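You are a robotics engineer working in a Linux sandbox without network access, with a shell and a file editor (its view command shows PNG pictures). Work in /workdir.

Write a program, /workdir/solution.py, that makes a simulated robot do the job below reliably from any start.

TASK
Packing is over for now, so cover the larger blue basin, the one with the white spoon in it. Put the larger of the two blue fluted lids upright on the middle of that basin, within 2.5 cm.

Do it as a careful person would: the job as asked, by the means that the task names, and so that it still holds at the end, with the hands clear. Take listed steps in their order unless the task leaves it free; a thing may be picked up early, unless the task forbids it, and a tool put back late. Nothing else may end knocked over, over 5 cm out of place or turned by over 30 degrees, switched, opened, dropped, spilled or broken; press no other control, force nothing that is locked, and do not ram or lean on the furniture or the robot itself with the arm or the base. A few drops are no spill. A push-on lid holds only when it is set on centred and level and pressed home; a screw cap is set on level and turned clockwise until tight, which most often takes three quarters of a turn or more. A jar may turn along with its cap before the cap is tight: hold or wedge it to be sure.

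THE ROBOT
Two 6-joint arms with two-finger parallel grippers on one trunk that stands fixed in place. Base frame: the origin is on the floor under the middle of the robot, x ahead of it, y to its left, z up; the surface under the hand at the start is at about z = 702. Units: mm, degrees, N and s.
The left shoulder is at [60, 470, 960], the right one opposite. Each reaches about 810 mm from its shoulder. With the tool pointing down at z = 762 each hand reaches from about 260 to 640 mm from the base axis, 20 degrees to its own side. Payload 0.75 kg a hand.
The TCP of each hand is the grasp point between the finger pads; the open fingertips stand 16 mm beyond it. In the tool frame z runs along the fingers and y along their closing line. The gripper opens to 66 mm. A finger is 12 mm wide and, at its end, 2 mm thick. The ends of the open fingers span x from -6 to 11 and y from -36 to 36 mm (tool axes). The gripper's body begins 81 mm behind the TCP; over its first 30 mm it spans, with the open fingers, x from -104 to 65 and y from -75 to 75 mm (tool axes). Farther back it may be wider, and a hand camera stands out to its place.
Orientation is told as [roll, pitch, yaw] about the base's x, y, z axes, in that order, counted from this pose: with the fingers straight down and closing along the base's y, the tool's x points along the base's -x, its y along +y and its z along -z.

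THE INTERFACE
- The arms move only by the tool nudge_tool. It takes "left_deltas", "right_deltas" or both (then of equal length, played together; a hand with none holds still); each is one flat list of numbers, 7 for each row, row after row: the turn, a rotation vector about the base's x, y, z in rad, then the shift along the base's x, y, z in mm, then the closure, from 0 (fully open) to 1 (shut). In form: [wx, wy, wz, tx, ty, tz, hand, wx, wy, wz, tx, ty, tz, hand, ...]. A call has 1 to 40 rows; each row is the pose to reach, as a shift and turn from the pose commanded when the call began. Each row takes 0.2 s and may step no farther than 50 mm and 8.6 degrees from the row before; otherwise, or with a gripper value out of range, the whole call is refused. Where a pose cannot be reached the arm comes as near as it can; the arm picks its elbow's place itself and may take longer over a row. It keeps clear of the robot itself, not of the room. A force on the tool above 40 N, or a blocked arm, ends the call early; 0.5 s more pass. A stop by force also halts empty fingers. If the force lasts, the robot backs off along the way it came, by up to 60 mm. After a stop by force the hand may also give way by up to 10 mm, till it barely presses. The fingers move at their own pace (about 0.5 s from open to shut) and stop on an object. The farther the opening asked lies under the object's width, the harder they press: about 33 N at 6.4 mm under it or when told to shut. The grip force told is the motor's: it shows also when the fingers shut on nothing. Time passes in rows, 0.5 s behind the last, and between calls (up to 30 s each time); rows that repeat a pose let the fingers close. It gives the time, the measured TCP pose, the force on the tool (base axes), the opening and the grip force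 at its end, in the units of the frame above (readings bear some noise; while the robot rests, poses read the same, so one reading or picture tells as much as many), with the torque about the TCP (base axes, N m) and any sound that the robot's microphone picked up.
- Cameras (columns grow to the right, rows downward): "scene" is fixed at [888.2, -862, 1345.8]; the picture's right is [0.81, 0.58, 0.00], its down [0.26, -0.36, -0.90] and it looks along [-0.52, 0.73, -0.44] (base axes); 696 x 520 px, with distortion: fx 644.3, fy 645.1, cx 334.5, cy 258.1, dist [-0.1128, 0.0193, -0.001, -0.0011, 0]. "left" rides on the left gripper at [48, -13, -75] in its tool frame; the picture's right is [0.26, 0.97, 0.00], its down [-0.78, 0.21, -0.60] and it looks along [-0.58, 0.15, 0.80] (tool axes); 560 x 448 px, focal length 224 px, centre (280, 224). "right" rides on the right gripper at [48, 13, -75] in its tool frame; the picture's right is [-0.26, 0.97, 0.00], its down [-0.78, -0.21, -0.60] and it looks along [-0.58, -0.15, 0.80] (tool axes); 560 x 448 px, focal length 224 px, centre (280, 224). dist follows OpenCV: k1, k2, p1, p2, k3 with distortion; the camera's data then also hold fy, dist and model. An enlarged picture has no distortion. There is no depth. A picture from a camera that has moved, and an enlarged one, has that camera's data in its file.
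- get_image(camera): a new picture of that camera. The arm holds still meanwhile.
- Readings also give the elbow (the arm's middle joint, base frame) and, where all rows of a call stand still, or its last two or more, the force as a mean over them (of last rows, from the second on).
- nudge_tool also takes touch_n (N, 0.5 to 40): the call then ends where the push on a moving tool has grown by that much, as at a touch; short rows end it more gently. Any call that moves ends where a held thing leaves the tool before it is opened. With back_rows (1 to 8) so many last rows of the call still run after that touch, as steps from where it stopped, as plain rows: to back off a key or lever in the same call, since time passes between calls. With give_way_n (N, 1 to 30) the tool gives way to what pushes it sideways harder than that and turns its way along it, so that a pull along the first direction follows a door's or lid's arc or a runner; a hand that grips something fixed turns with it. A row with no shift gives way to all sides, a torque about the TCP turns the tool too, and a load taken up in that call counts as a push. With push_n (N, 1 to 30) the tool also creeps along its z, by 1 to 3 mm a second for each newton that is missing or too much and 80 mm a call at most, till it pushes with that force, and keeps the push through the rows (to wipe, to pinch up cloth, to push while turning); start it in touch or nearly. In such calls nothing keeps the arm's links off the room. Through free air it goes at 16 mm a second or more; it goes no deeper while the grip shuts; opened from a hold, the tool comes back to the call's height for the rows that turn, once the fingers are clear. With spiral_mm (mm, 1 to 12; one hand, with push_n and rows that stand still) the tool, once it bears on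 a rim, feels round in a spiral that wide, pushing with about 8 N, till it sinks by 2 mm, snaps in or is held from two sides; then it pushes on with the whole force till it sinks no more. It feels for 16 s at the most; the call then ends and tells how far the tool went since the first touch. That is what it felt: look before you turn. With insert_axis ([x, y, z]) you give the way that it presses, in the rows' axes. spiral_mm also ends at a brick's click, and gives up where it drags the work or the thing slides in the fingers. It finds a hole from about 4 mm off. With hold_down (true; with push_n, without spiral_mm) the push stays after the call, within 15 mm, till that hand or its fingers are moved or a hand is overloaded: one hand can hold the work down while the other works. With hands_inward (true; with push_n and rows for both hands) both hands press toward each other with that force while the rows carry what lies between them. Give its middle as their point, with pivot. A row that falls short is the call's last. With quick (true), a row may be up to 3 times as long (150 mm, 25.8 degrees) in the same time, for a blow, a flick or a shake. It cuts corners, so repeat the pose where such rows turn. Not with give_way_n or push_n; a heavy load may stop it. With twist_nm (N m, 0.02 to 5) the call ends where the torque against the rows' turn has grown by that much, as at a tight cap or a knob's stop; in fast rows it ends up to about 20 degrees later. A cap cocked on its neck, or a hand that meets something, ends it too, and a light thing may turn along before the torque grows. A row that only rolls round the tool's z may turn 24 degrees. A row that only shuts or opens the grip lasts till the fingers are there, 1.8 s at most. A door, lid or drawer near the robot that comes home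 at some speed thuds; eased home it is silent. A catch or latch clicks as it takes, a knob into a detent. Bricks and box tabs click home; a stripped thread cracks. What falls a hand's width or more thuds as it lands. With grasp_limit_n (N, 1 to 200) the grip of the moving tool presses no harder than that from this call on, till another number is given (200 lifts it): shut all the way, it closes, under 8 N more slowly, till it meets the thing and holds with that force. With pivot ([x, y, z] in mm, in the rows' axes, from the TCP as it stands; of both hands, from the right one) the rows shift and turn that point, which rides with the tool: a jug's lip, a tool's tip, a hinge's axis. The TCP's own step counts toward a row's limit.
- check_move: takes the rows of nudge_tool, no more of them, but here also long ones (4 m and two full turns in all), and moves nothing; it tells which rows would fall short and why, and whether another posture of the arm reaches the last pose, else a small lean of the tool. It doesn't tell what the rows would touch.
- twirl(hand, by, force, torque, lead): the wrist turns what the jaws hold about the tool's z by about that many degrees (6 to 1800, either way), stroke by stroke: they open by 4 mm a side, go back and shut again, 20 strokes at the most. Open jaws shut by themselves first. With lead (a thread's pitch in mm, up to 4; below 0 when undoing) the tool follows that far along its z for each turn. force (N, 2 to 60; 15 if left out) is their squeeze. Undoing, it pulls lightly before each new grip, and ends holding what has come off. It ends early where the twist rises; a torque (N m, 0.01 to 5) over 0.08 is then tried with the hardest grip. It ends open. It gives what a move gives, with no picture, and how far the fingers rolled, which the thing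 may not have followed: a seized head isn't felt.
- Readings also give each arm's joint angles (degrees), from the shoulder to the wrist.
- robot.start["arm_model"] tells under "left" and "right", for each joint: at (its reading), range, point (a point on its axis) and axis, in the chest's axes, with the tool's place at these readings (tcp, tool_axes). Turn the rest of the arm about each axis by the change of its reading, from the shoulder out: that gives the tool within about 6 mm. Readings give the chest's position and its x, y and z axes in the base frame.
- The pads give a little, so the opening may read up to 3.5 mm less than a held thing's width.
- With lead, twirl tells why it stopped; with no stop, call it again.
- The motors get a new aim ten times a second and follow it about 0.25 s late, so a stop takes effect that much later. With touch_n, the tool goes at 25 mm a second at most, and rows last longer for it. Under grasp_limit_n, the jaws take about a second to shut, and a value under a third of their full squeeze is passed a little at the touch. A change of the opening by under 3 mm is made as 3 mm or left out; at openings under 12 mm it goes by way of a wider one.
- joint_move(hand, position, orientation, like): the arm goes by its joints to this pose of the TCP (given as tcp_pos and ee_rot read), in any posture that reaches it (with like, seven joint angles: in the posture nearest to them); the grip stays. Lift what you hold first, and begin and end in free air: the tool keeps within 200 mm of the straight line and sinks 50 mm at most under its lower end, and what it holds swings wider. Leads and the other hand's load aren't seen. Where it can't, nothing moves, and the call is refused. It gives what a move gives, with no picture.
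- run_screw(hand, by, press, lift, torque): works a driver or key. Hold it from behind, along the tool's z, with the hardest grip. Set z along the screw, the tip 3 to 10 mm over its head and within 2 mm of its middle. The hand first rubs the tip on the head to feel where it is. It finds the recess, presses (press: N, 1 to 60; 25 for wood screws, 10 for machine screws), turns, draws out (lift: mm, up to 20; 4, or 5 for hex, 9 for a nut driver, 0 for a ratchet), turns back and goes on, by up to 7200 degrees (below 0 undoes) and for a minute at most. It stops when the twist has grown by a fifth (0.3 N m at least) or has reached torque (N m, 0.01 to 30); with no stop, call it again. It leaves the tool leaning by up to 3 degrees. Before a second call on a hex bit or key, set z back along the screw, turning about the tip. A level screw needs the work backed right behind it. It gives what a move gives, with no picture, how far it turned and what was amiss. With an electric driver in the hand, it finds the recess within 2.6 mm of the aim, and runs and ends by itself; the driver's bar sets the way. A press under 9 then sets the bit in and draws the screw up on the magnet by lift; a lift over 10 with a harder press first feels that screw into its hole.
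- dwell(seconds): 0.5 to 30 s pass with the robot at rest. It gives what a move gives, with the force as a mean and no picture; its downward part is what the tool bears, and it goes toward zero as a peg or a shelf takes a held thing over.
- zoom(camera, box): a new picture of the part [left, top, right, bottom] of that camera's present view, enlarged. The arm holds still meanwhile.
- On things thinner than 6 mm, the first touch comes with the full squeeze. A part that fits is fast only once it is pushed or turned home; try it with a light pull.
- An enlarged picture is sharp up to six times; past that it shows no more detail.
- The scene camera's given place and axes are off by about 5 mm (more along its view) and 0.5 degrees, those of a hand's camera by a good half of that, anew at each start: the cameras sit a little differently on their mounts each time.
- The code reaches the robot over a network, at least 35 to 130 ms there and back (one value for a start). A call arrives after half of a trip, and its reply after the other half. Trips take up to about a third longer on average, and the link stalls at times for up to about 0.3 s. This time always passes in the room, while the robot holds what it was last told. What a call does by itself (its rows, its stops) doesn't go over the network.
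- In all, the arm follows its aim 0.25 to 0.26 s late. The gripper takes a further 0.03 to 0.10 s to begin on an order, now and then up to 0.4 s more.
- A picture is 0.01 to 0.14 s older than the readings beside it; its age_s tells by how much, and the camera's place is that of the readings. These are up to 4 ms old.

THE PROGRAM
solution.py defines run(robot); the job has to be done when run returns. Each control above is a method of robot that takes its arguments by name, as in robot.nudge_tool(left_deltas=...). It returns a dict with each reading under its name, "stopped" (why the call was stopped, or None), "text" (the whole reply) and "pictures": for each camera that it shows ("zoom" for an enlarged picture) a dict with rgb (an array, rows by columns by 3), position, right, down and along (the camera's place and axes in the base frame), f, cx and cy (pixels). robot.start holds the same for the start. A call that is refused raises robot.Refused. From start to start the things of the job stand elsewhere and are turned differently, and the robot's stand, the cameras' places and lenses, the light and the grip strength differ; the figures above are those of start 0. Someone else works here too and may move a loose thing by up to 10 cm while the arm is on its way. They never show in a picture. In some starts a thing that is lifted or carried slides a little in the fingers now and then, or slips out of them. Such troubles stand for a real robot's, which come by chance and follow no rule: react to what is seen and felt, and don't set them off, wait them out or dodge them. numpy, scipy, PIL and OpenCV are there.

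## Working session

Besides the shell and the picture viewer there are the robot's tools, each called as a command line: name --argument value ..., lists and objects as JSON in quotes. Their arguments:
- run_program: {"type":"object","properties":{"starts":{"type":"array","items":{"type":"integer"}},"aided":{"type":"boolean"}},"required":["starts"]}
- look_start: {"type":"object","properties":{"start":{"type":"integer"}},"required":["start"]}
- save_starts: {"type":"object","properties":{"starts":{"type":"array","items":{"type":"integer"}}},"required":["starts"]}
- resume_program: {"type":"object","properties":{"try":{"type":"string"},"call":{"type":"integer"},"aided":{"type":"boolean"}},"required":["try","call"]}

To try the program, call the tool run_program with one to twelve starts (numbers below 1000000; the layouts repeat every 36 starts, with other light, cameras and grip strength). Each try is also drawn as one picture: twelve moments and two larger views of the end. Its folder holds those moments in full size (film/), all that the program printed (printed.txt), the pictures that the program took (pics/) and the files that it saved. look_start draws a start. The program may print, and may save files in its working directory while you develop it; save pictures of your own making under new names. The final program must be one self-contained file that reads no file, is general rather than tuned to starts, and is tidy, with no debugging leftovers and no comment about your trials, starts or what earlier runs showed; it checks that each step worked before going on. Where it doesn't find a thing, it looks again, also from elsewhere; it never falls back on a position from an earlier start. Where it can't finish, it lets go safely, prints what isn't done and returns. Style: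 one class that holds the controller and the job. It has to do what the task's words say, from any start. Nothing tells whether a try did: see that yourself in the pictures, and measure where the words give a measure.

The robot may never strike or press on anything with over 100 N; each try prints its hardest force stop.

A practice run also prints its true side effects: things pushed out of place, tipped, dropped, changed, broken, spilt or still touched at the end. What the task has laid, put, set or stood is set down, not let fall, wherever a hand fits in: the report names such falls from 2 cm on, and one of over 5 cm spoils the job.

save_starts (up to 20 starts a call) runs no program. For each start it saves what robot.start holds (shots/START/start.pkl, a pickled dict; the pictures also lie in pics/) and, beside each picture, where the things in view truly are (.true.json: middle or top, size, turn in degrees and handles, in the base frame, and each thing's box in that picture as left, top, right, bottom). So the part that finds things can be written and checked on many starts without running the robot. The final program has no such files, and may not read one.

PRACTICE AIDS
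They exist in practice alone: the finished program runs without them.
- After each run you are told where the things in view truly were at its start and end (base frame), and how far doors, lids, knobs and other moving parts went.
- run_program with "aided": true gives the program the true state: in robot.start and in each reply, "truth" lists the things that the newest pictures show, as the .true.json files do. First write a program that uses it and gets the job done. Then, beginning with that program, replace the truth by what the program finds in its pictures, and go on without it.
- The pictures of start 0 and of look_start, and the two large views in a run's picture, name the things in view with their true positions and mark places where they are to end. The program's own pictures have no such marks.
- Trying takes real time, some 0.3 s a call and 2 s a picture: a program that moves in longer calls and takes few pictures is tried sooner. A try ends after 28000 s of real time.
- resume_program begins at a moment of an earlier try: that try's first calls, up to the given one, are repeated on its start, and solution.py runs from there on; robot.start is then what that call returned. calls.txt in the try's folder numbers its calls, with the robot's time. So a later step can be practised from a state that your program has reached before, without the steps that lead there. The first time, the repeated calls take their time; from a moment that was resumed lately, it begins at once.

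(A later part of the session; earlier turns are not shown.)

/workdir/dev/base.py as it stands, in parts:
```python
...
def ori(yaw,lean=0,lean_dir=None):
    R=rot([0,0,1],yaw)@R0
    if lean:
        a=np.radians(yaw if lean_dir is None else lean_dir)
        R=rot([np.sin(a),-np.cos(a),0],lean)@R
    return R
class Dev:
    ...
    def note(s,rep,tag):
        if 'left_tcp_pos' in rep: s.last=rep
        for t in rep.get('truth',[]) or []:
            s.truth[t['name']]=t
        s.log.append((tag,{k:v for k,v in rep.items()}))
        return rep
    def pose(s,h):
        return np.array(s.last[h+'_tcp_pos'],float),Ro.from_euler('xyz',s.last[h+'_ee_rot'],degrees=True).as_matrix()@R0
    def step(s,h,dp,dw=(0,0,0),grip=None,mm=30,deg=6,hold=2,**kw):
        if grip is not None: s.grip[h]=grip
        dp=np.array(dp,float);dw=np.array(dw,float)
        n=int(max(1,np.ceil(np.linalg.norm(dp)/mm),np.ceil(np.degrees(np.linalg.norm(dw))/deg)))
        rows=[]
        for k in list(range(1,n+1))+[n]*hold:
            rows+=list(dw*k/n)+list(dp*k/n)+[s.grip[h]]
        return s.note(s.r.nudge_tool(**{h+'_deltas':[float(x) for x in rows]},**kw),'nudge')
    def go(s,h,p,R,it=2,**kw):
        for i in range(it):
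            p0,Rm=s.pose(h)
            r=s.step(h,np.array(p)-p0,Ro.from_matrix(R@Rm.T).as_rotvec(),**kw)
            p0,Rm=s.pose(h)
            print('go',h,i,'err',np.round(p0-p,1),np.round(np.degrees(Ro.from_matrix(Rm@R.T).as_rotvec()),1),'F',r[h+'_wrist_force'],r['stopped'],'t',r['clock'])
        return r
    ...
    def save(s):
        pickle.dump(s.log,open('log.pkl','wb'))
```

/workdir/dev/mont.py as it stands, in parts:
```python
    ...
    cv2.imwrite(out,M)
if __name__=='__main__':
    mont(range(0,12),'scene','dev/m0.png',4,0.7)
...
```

```bash
cd /workdir; ls runs/003_start0 runs/003_start0/pics; head -c 1500 runs/003_start0/printed.txt; cat runs/003_start0/calls.txt | cut -c1-150 | head -12; python3 -c "
import pickle
L=pickle.load(open('runs/003_start0/log.pkl','rb'))
for i,(t,r) in enumerate(L):
    tr=[(x['name'][6:],x['centre'],x['yaw']) for x in r.get('truth',[]) if 'large' in x['name']]
    if r.get('pictures'): print(i,t,list(r['pictures']),tr)
"
```

```text
runs/003_start0:
calls.txt
film
film.png
log.pkl
pics
printed.txt
solution.py

runs/003_start0/pics:
000_left.json
000_left.png
000_right.json
000_right.png
000_scene.json
000_scene.png
003_left.json
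003_left.png
007_right.json
007_right.png
011_right.json
011_right.png
012_zoom.json
012_zoom.png
016_right.json
016_right.png
017_zoom.json
017_zoom.png
020_right.json
020_right.png
024_left.json
024_left.png
025_zoom.json
025_zoom.png
028_left.json
028_left.png
032_left.json
032_left.png
033_zoom.json
033_zoom.png
036_left.json
036_left.png
037_zoom.json
037_zoom.png
038_scene.json
038_scene.png
039_zoom.json
039_zoom.png
044_left.json
044_left.png
046_left.json
046_left.png
[329. 133. 726.] [ 390. -127.  743.]
go left 0 err [-0.2  1.7  1.7] [-0.1 -0.   0.1] F [-10.3, 11.0, -4.6] None t 1.7
go left 1 err [0.4 0.8 0.3] [-0.1 -0.   0.1] F [-7.7, 9.1, -2.5] None t 2.9
dict_keys(['stopped', 'text', 'clock', 'left_tcp_pos', 'left_ee_rot', 'left_wrist_force', 'left_mean force', 'left_torque', 'left_opening', 'left_grasp_force', 'left_joint angles', 'left_elbow', 'right_tcp_pos', 'right_ee_rot', 'right_wrist_force', 'right_mean force', 'right_torque', 'right_opening', 'right_grasp_force', 'right_joint angles', 'right_elbow', "left joints allow a turn about the tool's z of", 'chest position', 'chest axes', 'truth', 'pictures']) dict_keys([])
clock: 2.9
left_tcp_pos: [369.4, 153.8, 1050.3]
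left_ee_rot: [-0.1, 0.0, 0.1]
left_wrist_force: [-7.7, 9.1, -2.5]
left_mean force: [-10.75, 12.23, -5.52]
left_torque: [0.28, 0.21, -0.03]
left_opening: 66.0
left_grasp_force: 0.0
left_joint angles: [45.6, 16.6, 0.0, 69.6, 0.1, 93.8, 45.6]
left_elbow: [160.0, 368.1, 1230.0]
right_tcp_pos: [376.0, -182.8, 943.1]
right_ee_rot: [-0.6, 0.5, 0.1]
right_wrist_force: [-2.5, -2.4, -1.5]
right_mean force: [-2.57, -2.27, -1.73]
right_torque: [0.3, -0.2, 0.03]
right_opening: 66.0
right_grasp_force: 0.0
right_joint angles: [42.3, 16.6, 0.0, 90.4, -0.1, 73.8, 42.2]
right_elbow: [165.0, -374.2, 1231.2]
left joints allow a turn about the tool's z of: [220.0, -130.0]
chest position: [-0.1, 0.1, 959.9]
chest axes: [[1.0, 0.0, 0.0], [0.0, 1.0, 0.0], [0.0, 0.0, 1.0]]
dict_keys(['stopped',1 1.7 s nudge_tool
2 2.9 s nudge_tool
3 3.0 s get_image
4 5.2 s nudge_tool
5 6.4 s nudge_tool
6 6.5 s get_image
7 10.3 s nudge_tool
8 11.5 s nudge_tool
9 11.6 s get_image
10 11.7 s zoom
11 14.1 s nudge_tool
12 15.3 s nudge_tool
0 start ['scene', 'right', 'left'] [('fluted lid', [329.0, 133.0, 726.0], -90.0), ('serving basin', [390.0, -127.0, 743.0], -90.0)]
3 pic_left ['left'] [('fluted lid', [329.0, 133.0, 726.0], -90.0), ('serving basin', [390.0, -127.0, 743.0], -90.0)]
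6 pic_right ['right'] [('fluted lid', [329.0, 133.0, 726.0], -90.0), ('serving basin', [390.0, -127.0, 743.0], -90.0)]
9 pic_right ['right'] [('fluted lid', [329.0, 133.0, 726.0], -90.0), ('serving basin', [390.0, -127.0, 743.0], -90.0)]
10 zoom_right ['zoom'] [('fluted lid', [329.0, 133.0, 726.0], -90.0), ('serving basin', [390.0, -127.0, 743.0], -90.0)]
13 pic_right ['right'] [('fluted lid', [329.0, 133.0, 726.0], -90.0), ('serving basin', [390.0, -127.0, 743.0], -90.0)]
14 zoom_right ['zoom'] [('fluted lid', [329.0, 133.0, 726.0], -90.0), ('serving basin', [390.0, -127.0, 743.0], -90.0)]
17 pic_right ['right'] [('fluted lid', [329.0, 133.0, 726.0], -90.0), ('serving basin', [390.0, -127.0, 743.0], -90.0)]
20 pic_left ['left'] [('fluted lid', [329.0, 133.0, 726.0], -90.0), ('serving basin', [390.0, -127.0, 743.0], -90.0)]
21 zoom_left ['zoom'] [('fluted lid', [329.0, 133.0, 726.0], -90.0), ('serving basin', [390.0, -127.0, 743.0], -90.0)]
24 pic_left ['left'] [('fluted lid', [329.0, 133.0, 726.0], -90.0), ('serving basin', [390.0, -127.0, 743.0], -90.0)]
27 pic_left ['left'] [('fluted lid', [348.0, 78.0, 726.0], -87.0), ('serving basin', [390.0, -127.0, 743.0], -90.0)]
28 zoom_left ['zoom'] [('fluted lid', [348.0, 78.0, 726.0], -87.0), ('serving basin', [390.0, -127.0, 743.0], -90.0)]
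31 pic_left ['left'] [('fluted lid', [348.0, 78.0, 726.0], -87.0), ('serving basin', [390.0, -127.0, 743.0], -90.0)]
32 zoom_left ['zoom'] [('fluted lid', [348.0, 78.0, 726.0], -87.0), ('serving basin', [390.0, -127.0, 743.0], -90.0)]
33 pic_scene ['scene'] [('fluted lid', [348.0, 78.0, 726.0], -87.0), ('serving basin', [390.0, -127.0, 743.0], -90.0)]
34 zoom_scene ['zoom'] [('fluted lid', [348.0, 78.0, 726.0], -87.0), ('serving basin', [390.0, -127.0, 743.0], -90.0)]
38 pic_left ['left'] [('fluted lid', [348.0, 78.0, 726.0], -87.0), ('serving basin', [390.0, -127.0, 743.0], -90.0)]
40 pic_left ['left'] [('fluted lid', [348.0, 78.0, 726.0], -87.0), ('serving basin', [390.0, -127.0, 743.0], -90.0)]
```

View /workdir/runs/003_start0/film.png

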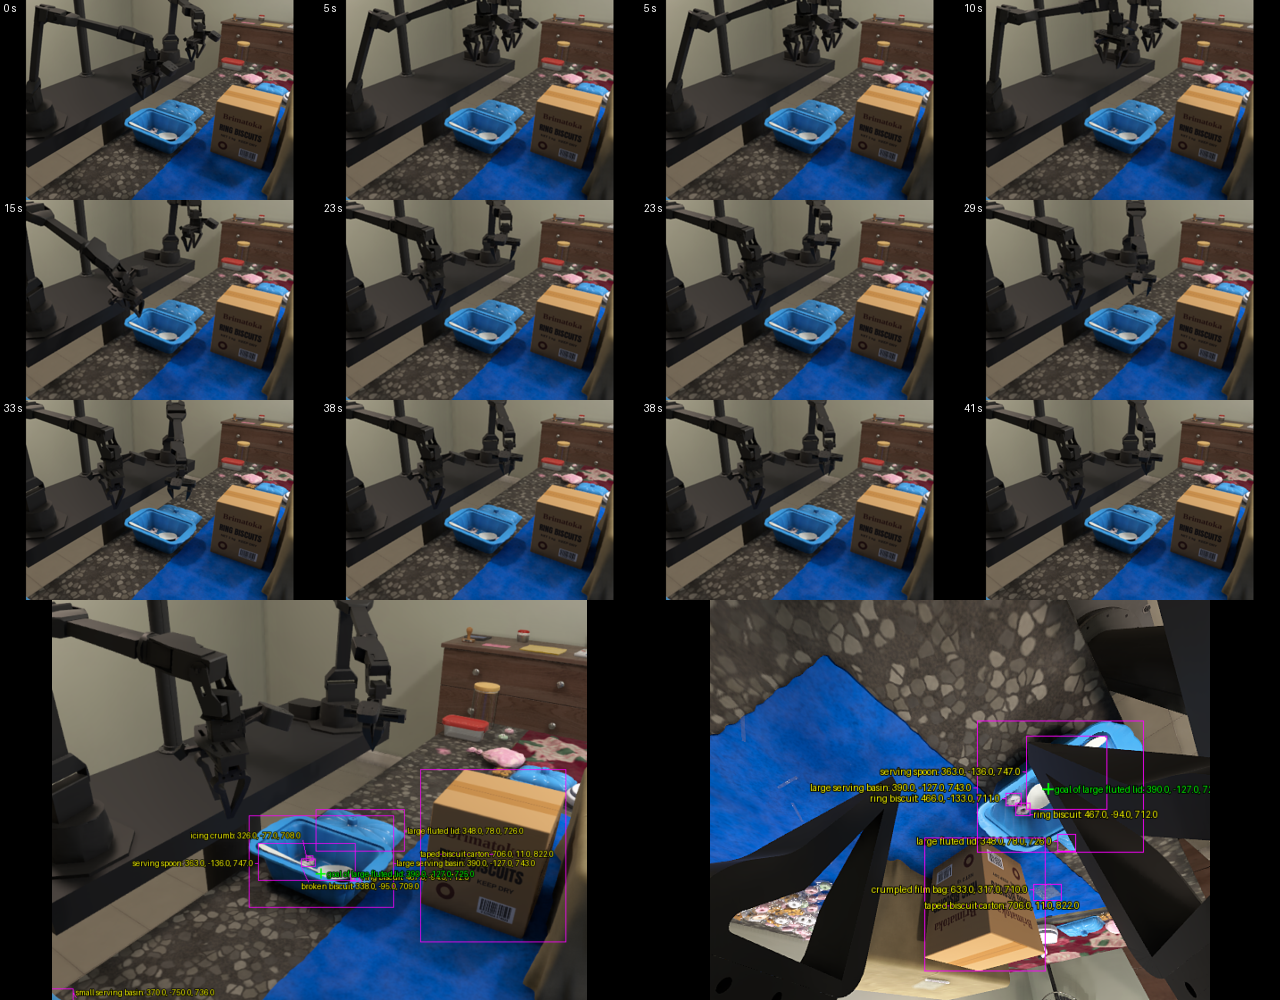

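```bash
cd /workdir; cat > dev/sheet.py <<'E'
import sys, cv2, numpy as np, glob, os
def sheet(files,out,cols=3,scale=1.0,labels=None):
    ims=[]
    for k,f in enumerate(files):
        im=cv2.imread(f) if isinstance(f,str) else f.copy()
        if scale!=1: im=cv2.resize(im,None,fx=scale,fy=scale,interpolation=cv2.INTER_AREA if scale<1 else cv2.INTER_CUBIC)
        lab=labels[k] if labels else (os.path.basename(f)[:-4] if isinstance(f,str) else '')
        cv2.putText(im,lab,(5,im.shape[0]-8),0,0.6,(0,255,255),2)
        ims.append(im)
    h=max(i.shape[0] for i in ims); w=max(i.shape[1] for i in ims)
    rows=(len(ims)+cols-1)//cols
    M=np.zeros((rows*h,cols*w,3),np.uint8)
    for k,im in enumerate(ims):
        M[(k//cols)*h:(k//cols)*h+im.shape[0],(k%cols)*w:(k%cols)*w+im.shape[1]]=im
    cv2.imwrite(out,M)
if __name__=='__main__':
    sheet(sys.argv[4:],sys.argv[1],int(sys.argv[2]),float(sys.argv[3]))
E
P=runs/003_start0/pics; python3 dev/sheet.py dev/m0.png 3 1 $P/{003_left,007_right,011_right,012_zoom,016_right,017_zoom,024_left,025_zoom,028_left,032_left,044_left,046_left}.png
```

```text
(no output)
```

View /workdir/dev/m0.png

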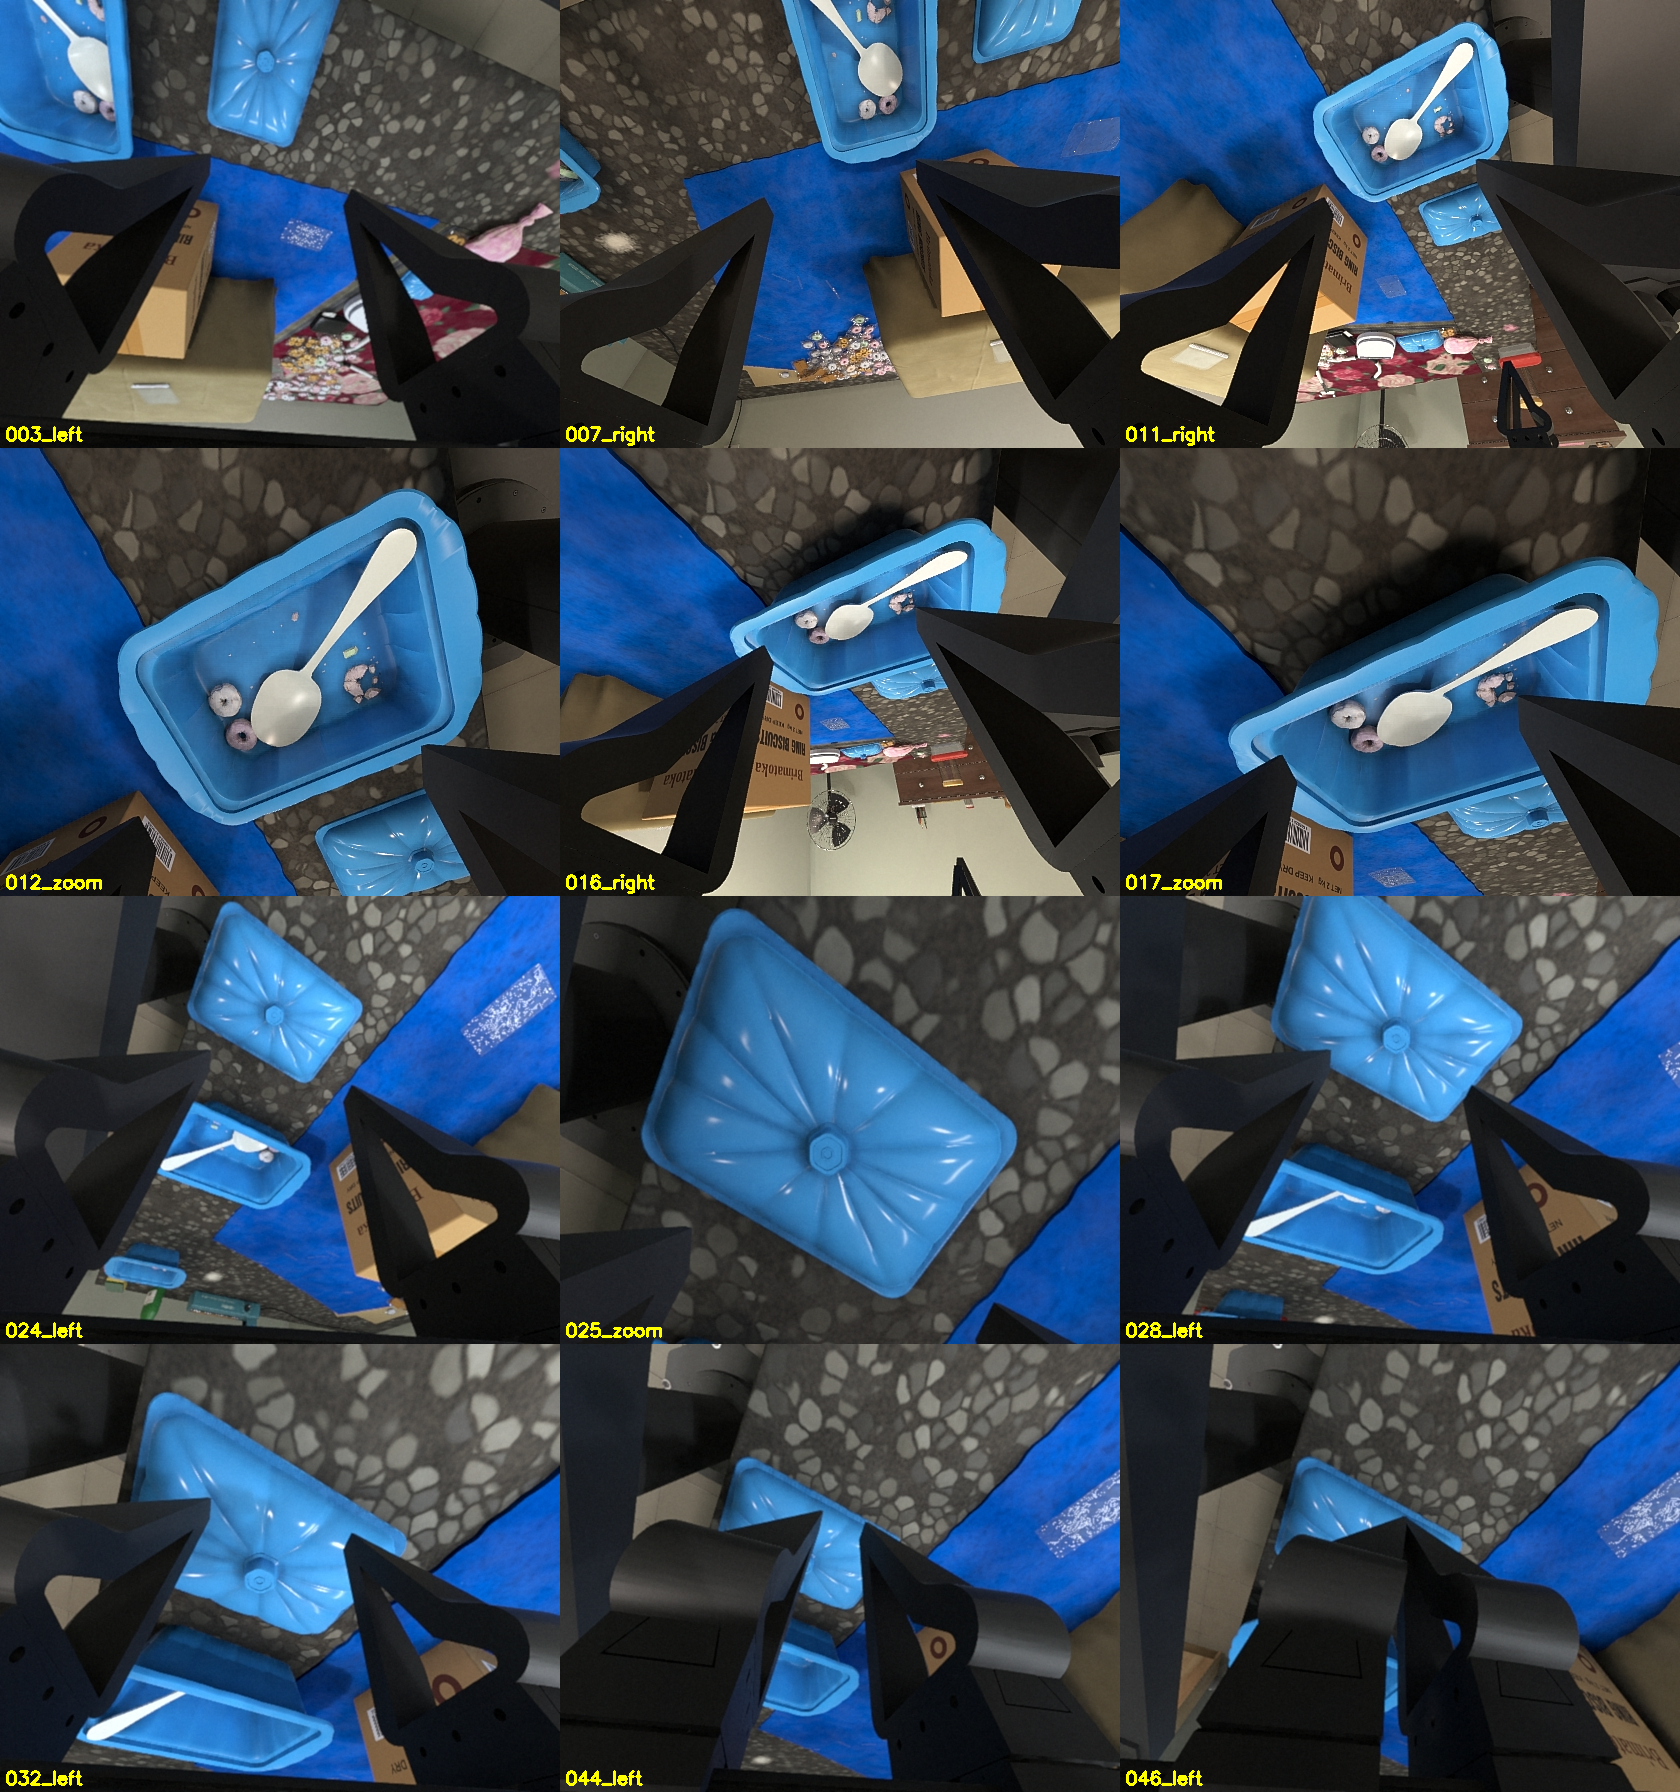

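```bash
cd /workdir; P=runs/003_start0/pics; python3 dev/sheet.py dev/m0.png 2 1.4 $P/{033_zoom,039_zoom,025_zoom,012_zoom}.png
```

```text
(no output)
```

View /workdir/dev/m0.png

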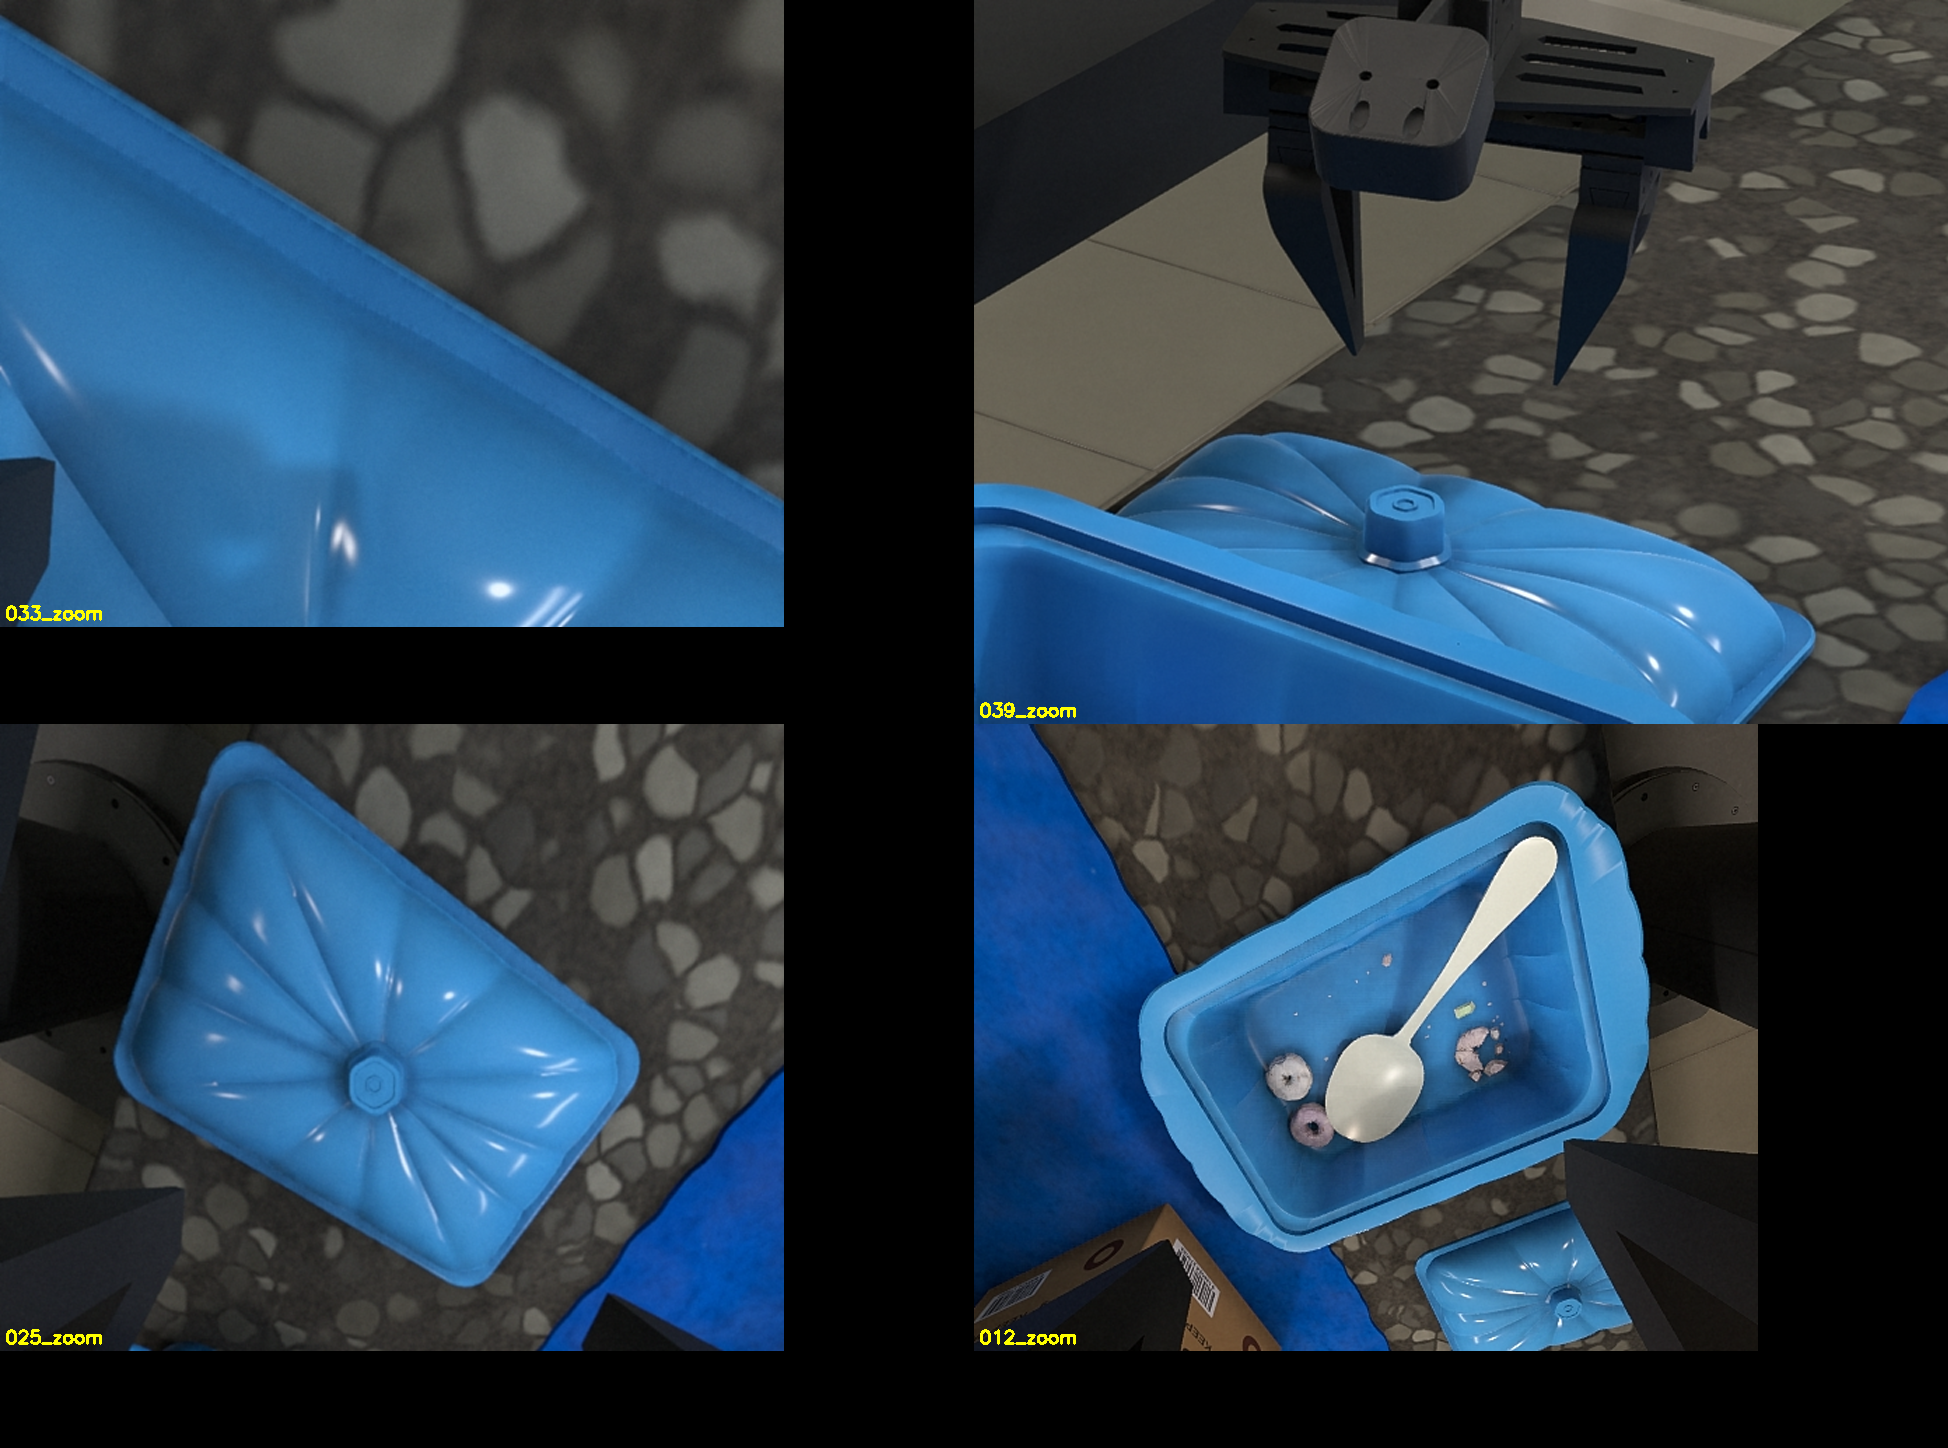

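```bash
cd /workdir; cat > dev/geo.py <<'E'
import pickle, numpy as np, cv2
from scipy.optimize import least_squares
from scipy.spatial.transform import Rotation as Ro
from scipy.spatial import cKDTree
L=pickle.load(open('runs/003_start0/log.pkl','rb'))
def rr(a,b,r,step=0.25):
    pts=[]
    for k,(sx,sy) in enumerate([(1,1),(-1,1),(-1,-1),(1,-1)]):
        t=np.linspace(0,np.pi/2,60)+k*np.pi/2
        pts+=list(np.c_[sx*(a-r)+r*np.cos(t),sy*(b-r)+r*np.sin(t)])
    return np.array(pts)
def sdf(p,a,b,r):
    q=np.abs(p)-[a-r,b-r]
    return np.linalg.norm(np.maximum(q,0),axis=1)+np.minimum(q.max(1),0)-r
def rays(p,uv,w):
    R=np.array([p['right'],p['down'],p['along']])
    d=np.c_[(uv[:,0]-p['cx'])/p['f'],(uv[:,1]-p['cy'])/p.get('fy',p['f']),np.ones(len(uv))]@R
    return Ro.from_rotvec(w).apply(d)
def back(p,uv,x,z):
    d=rays(p,uv,x[:3]); c=p['position']+x[3:6]
    return (c+d*((z-c[2])/d[:,2])[:,None])[:,:2]
def rect(p,x,c0,z,half=(160,110),s=5):
    R=np.array([p['right'],p['down'],p['along']])@Ro.from_rotvec(x[:3]).as_matrix().T
    X,Y=np.meshgrid(np.arange(-half[0],half[0],1/s),np.arange(-half[1],half[1],1/s))
    P=np.stack([X+c0[0],-Y+c0[1],X*0+z],-1)-(p['position']+x[3:6])
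    q=P@R.T
    im=cv2.remap(p['rgb'][:,:,::-1].copy(),(q[...,0]/q[...,2]*p['f']+p['cx']-.5).astype('f4'),(q[...,1]/q[...,2]*p['f']+p['cy']-.5).astype('f4'),cv2.INTER_CUBIC)
    for g in range(-200,201,20):
        u=int((g+half[0])*s); v=int((half[1]-g)*s)
        cv2.line(im,(u,0),(u,14),(0,255,255)); cv2.putText(im,str(g),(u-10,28),0,.4,(0,255,255))
        cv2.line(im,(0,v),(14,v),(0,255,255)); cv2.putText(im,str(g),(16,v+4),0,.4,(0,255,255))
    return im
def contour(p,fn):
    rgb=cv2.resize(p['rgb'],None,fx=4,fy=4,interpolation=cv2.INTER_LINEAR).astype(float)
    m=fn(rgb).astype('u1')
    cs,_=cv2.findContours(m,cv2.RETR_EXTERNAL,cv2.CHAIN_APPROX_NONE)
    c=max(cs,key=cv2.contourArea)[:,0]
    return (c+.5)/4
if __name__=='__main__':
    p=L[21][1]['pictures']['zoom']
    c=contour(p,lambda r:(r[...,2]-r[...,0]>55)&(r[...,1]>0.55*r[...,2]))
    c0=np.array([329,133.])
    f=lambda x:sdf(back(p,c,x,705)-c0,116,x[7],x[6])
    r=least_squares(f,[0,0,0,0,0,0,15,78],loss='soft_l1',x_scale=[.01]*3+[1]*5)
    print(np.degrees(r.x[:3]),r.x[3:],np.std(r.fun))
    a=rect(p,r.x,c0,705,(130,90)); b=rect(p,r.x,c0,750,(30,30),15)
    cv2.imwrite('dev/m0.png',np.hstack([a,b]))
    import sys
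    q=back(p,c,r.x,705)-c0
    for i in range(0,len(c),len(c)//50): print(np.round(q[i],1),round(r.fun[i],1),end='; ')
    p=L[10][1]['pictures']['zoom']
    c=contour(p,lambda r:(r[...,2]-r[...,0]>55)&(r[...,1]>0.55*r[...,2]))
    np.save('dev/bc.npy',c)
    c0=np.array([390,-127.])
    def sym(x):
        q=back(p,c[::5],x,785)-c0
        t=cKDTree(back(p,c,x,785)-c0)
        return np.r_[t.query(q*[1,-1])[0],t.query(q*[-1,1])[0],30*(np.ptp(q,axis=0)-[291,191])]
    x0=np.zeros(6); q=back(p,c,x0,785)-c0; x0[3:5]=-(q.max(0)+q.min(0))/2
    r=least_squares(sym,x0,loss='soft_l1',x_scale=[.01]*3+[1]*3,diff_step=None)
    print('\n',np.degrees(r.x[:3]),r.x[3:],np.median(r.fun),r.fun[-2:]/30)
    cv2.imwrite('dev/m1.png',rect(p,r.x,c0,785))
    np.save('dev/bx.npy',r.x)
E
python3 dev/geo.py
```

```text
[1.76523042 1.01375905 2.11715915] [ 3.98737642 -0.13057319  6.21260922 18.55002449 77.87023168] 0.13374002742678615
[-108.2   74.5] 0.0; [-115.2   64.8] 0.0; [-115.7   54.8] -0.3; [-115.8   44.8] -0.2; [-116.    34.3] 0.0; [-116.    23.6] -0.0; [-116.    12.5] 0.0; [-115.7    1.2] -0.3; [-116.  -11.] 0.0; [-116.3  -23.5] 0.3; [-116.1  -36.3] 0.1; [-116.   -49.6] 0.0; [-115.6  -63.4] 0.1; [-108.9  -73.7] -0.2; [-95.  -78.1] 0.2; [-80.3 -77.9] -0.0; [-65.1 -77.8] -0.1; [-49.5 -78.1] 0.2; [-33.5 -78.1] 0.2; [-17.4 -77.7] -0.2; [ -0.5 -77.8] -0.1; [ 16.8 -78. ] 0.1; [ 34.4 -77.7] -0.1; [ 52.7 -77.9] -0.0; [ 71.4 -77.8] -0.0; [ 90.7 -78. ] 0.1; [108.2 -74.7] 0.2; [116.  -58.3] 0.0; [116.  -38.4] -0.0; [116.  -19.5] -0.0; [115.9  -1.4] -0.1; [115.9  15.9] -0.1; [116.   32.5] 0.0; [116.2  48.5] 0.2; [115.7  63.3] 0.1; [108.9  73.7] -0.1; [93.9 78.1] 0.2; [76.7 78. ] 0.1; [60.2 77.8] -0.1; [43.8 77.9] 0.0; [27.8 78. ] 0.1; [12.4 78. ] 0.1; [-2.4 77.9] -0.0; [-16.9  77.9] -0.0; [-31.1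  77.9] 0.1; [-44.8  77.8] -0.0; [-58.2  77.9] 0.0; [-71.2  77.8] -0.1; [-83.9  78. ] 0.1; [-96.1  77.7] -0.2; [-107.    75.1] -0.1; 
 [2.02773059 0.6588687  0.76634781] [ 2.96606731 -0.07718064 -9.92770696] 0.1613594884366991 [ 0.02532335 -2.55886228]
```

View /workdir/dev/m0.png

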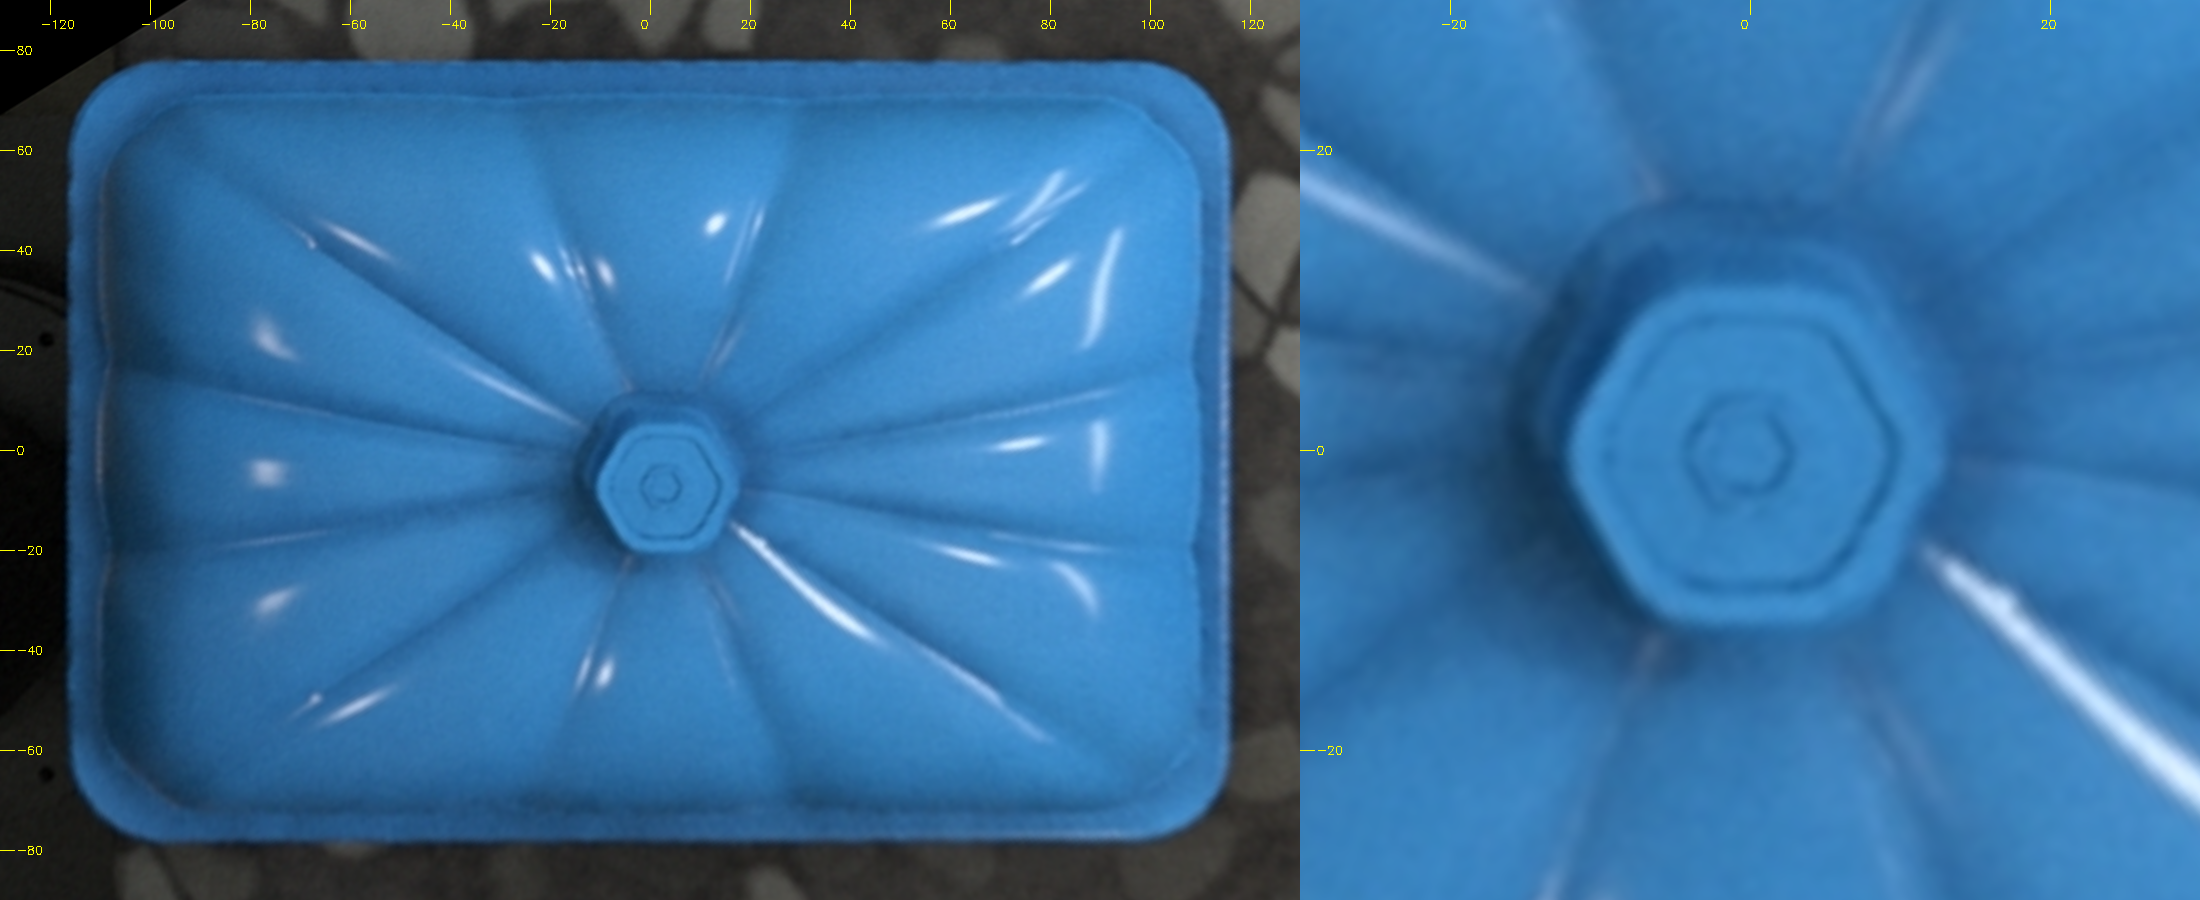

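View /workdir/dev/m1.png

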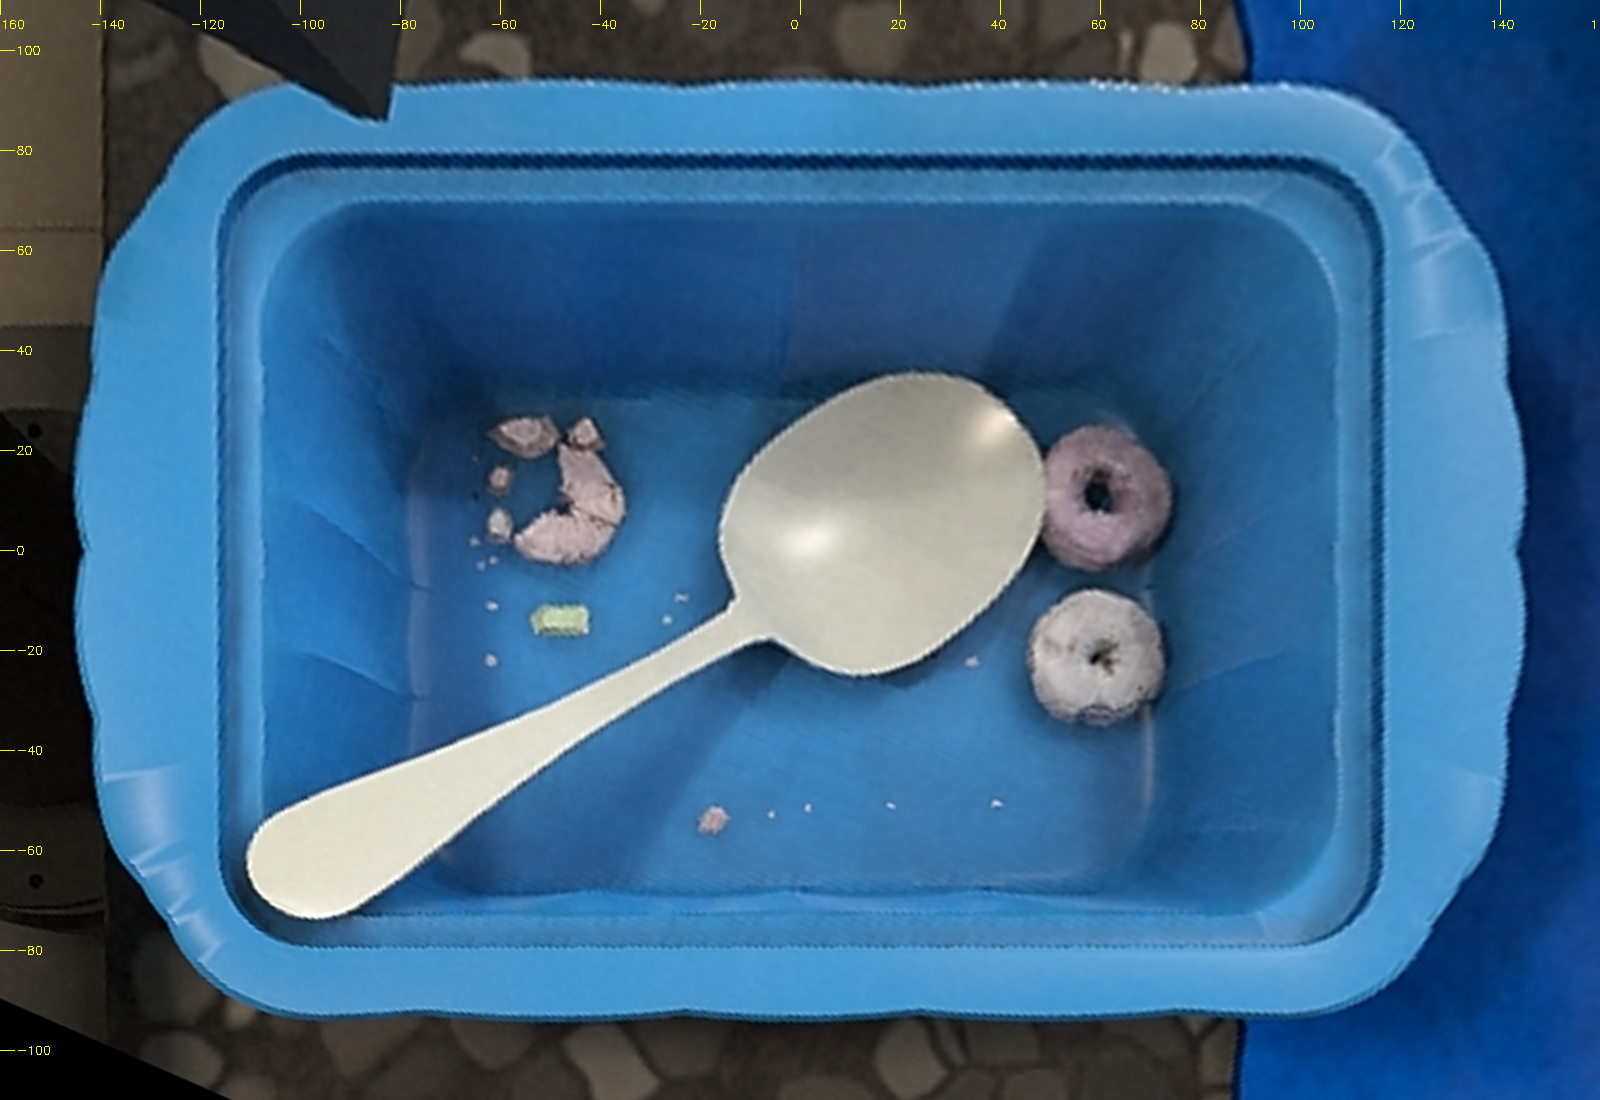

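```bash
cd /workdir; cat > dev/e2.py <<'E'
def run(robot):
    d=Dev(robot)
    cmds=[]
    def st(h,dp,hold=2,**kw):
        r=d.step(h,dp,hold=hold,**kw); cmds.append((len(d.log)-1,h,np.array(dp,float)))
        return r
    try:
        h='left'
        d.go('right',[330,-330,1050],ori(30),it=1)
        d.go(h,[340,10,900],ori(-60),it=2)
        p0=d.pose(h)[0]; c=np.zeros(3)
        rad=np.array([.52,-.85,0]); tan=np.array([.85,.52,0]); z=np.array([0,0,1.])
        B=np.array([rad,tan,z])
        def show(tag):
            p=d.pose(h)[0]
            print(tag,'cmd',np.round(B@c,1),'got',np.round(B@(p-p0),1),'q',d.last[h+'_joint angles'],'F',np.round(B@np.array(d.last[h+'_wrist_force']),1))
        for k in range(3):
            d.note(robot.dwell(seconds=1.5),'dwell'); show('dwell')
        for v,n in [(-z*20,2),(-z*3,4),(z*3,8),(-z*3,8),(rad*3,6),(-rad*3,8),(tan*3,5),(-tan*3,7)]:
            for k in range(n):
                st(h,v,hold=1); c+=v; show('step')
            d.note(robot.dwell(seconds=2),'dwell'); show('dwell')
    finally:
        d.save()
E
cat dev/base.py dev/e2.py > solution.py
```

```text
(no output)
```

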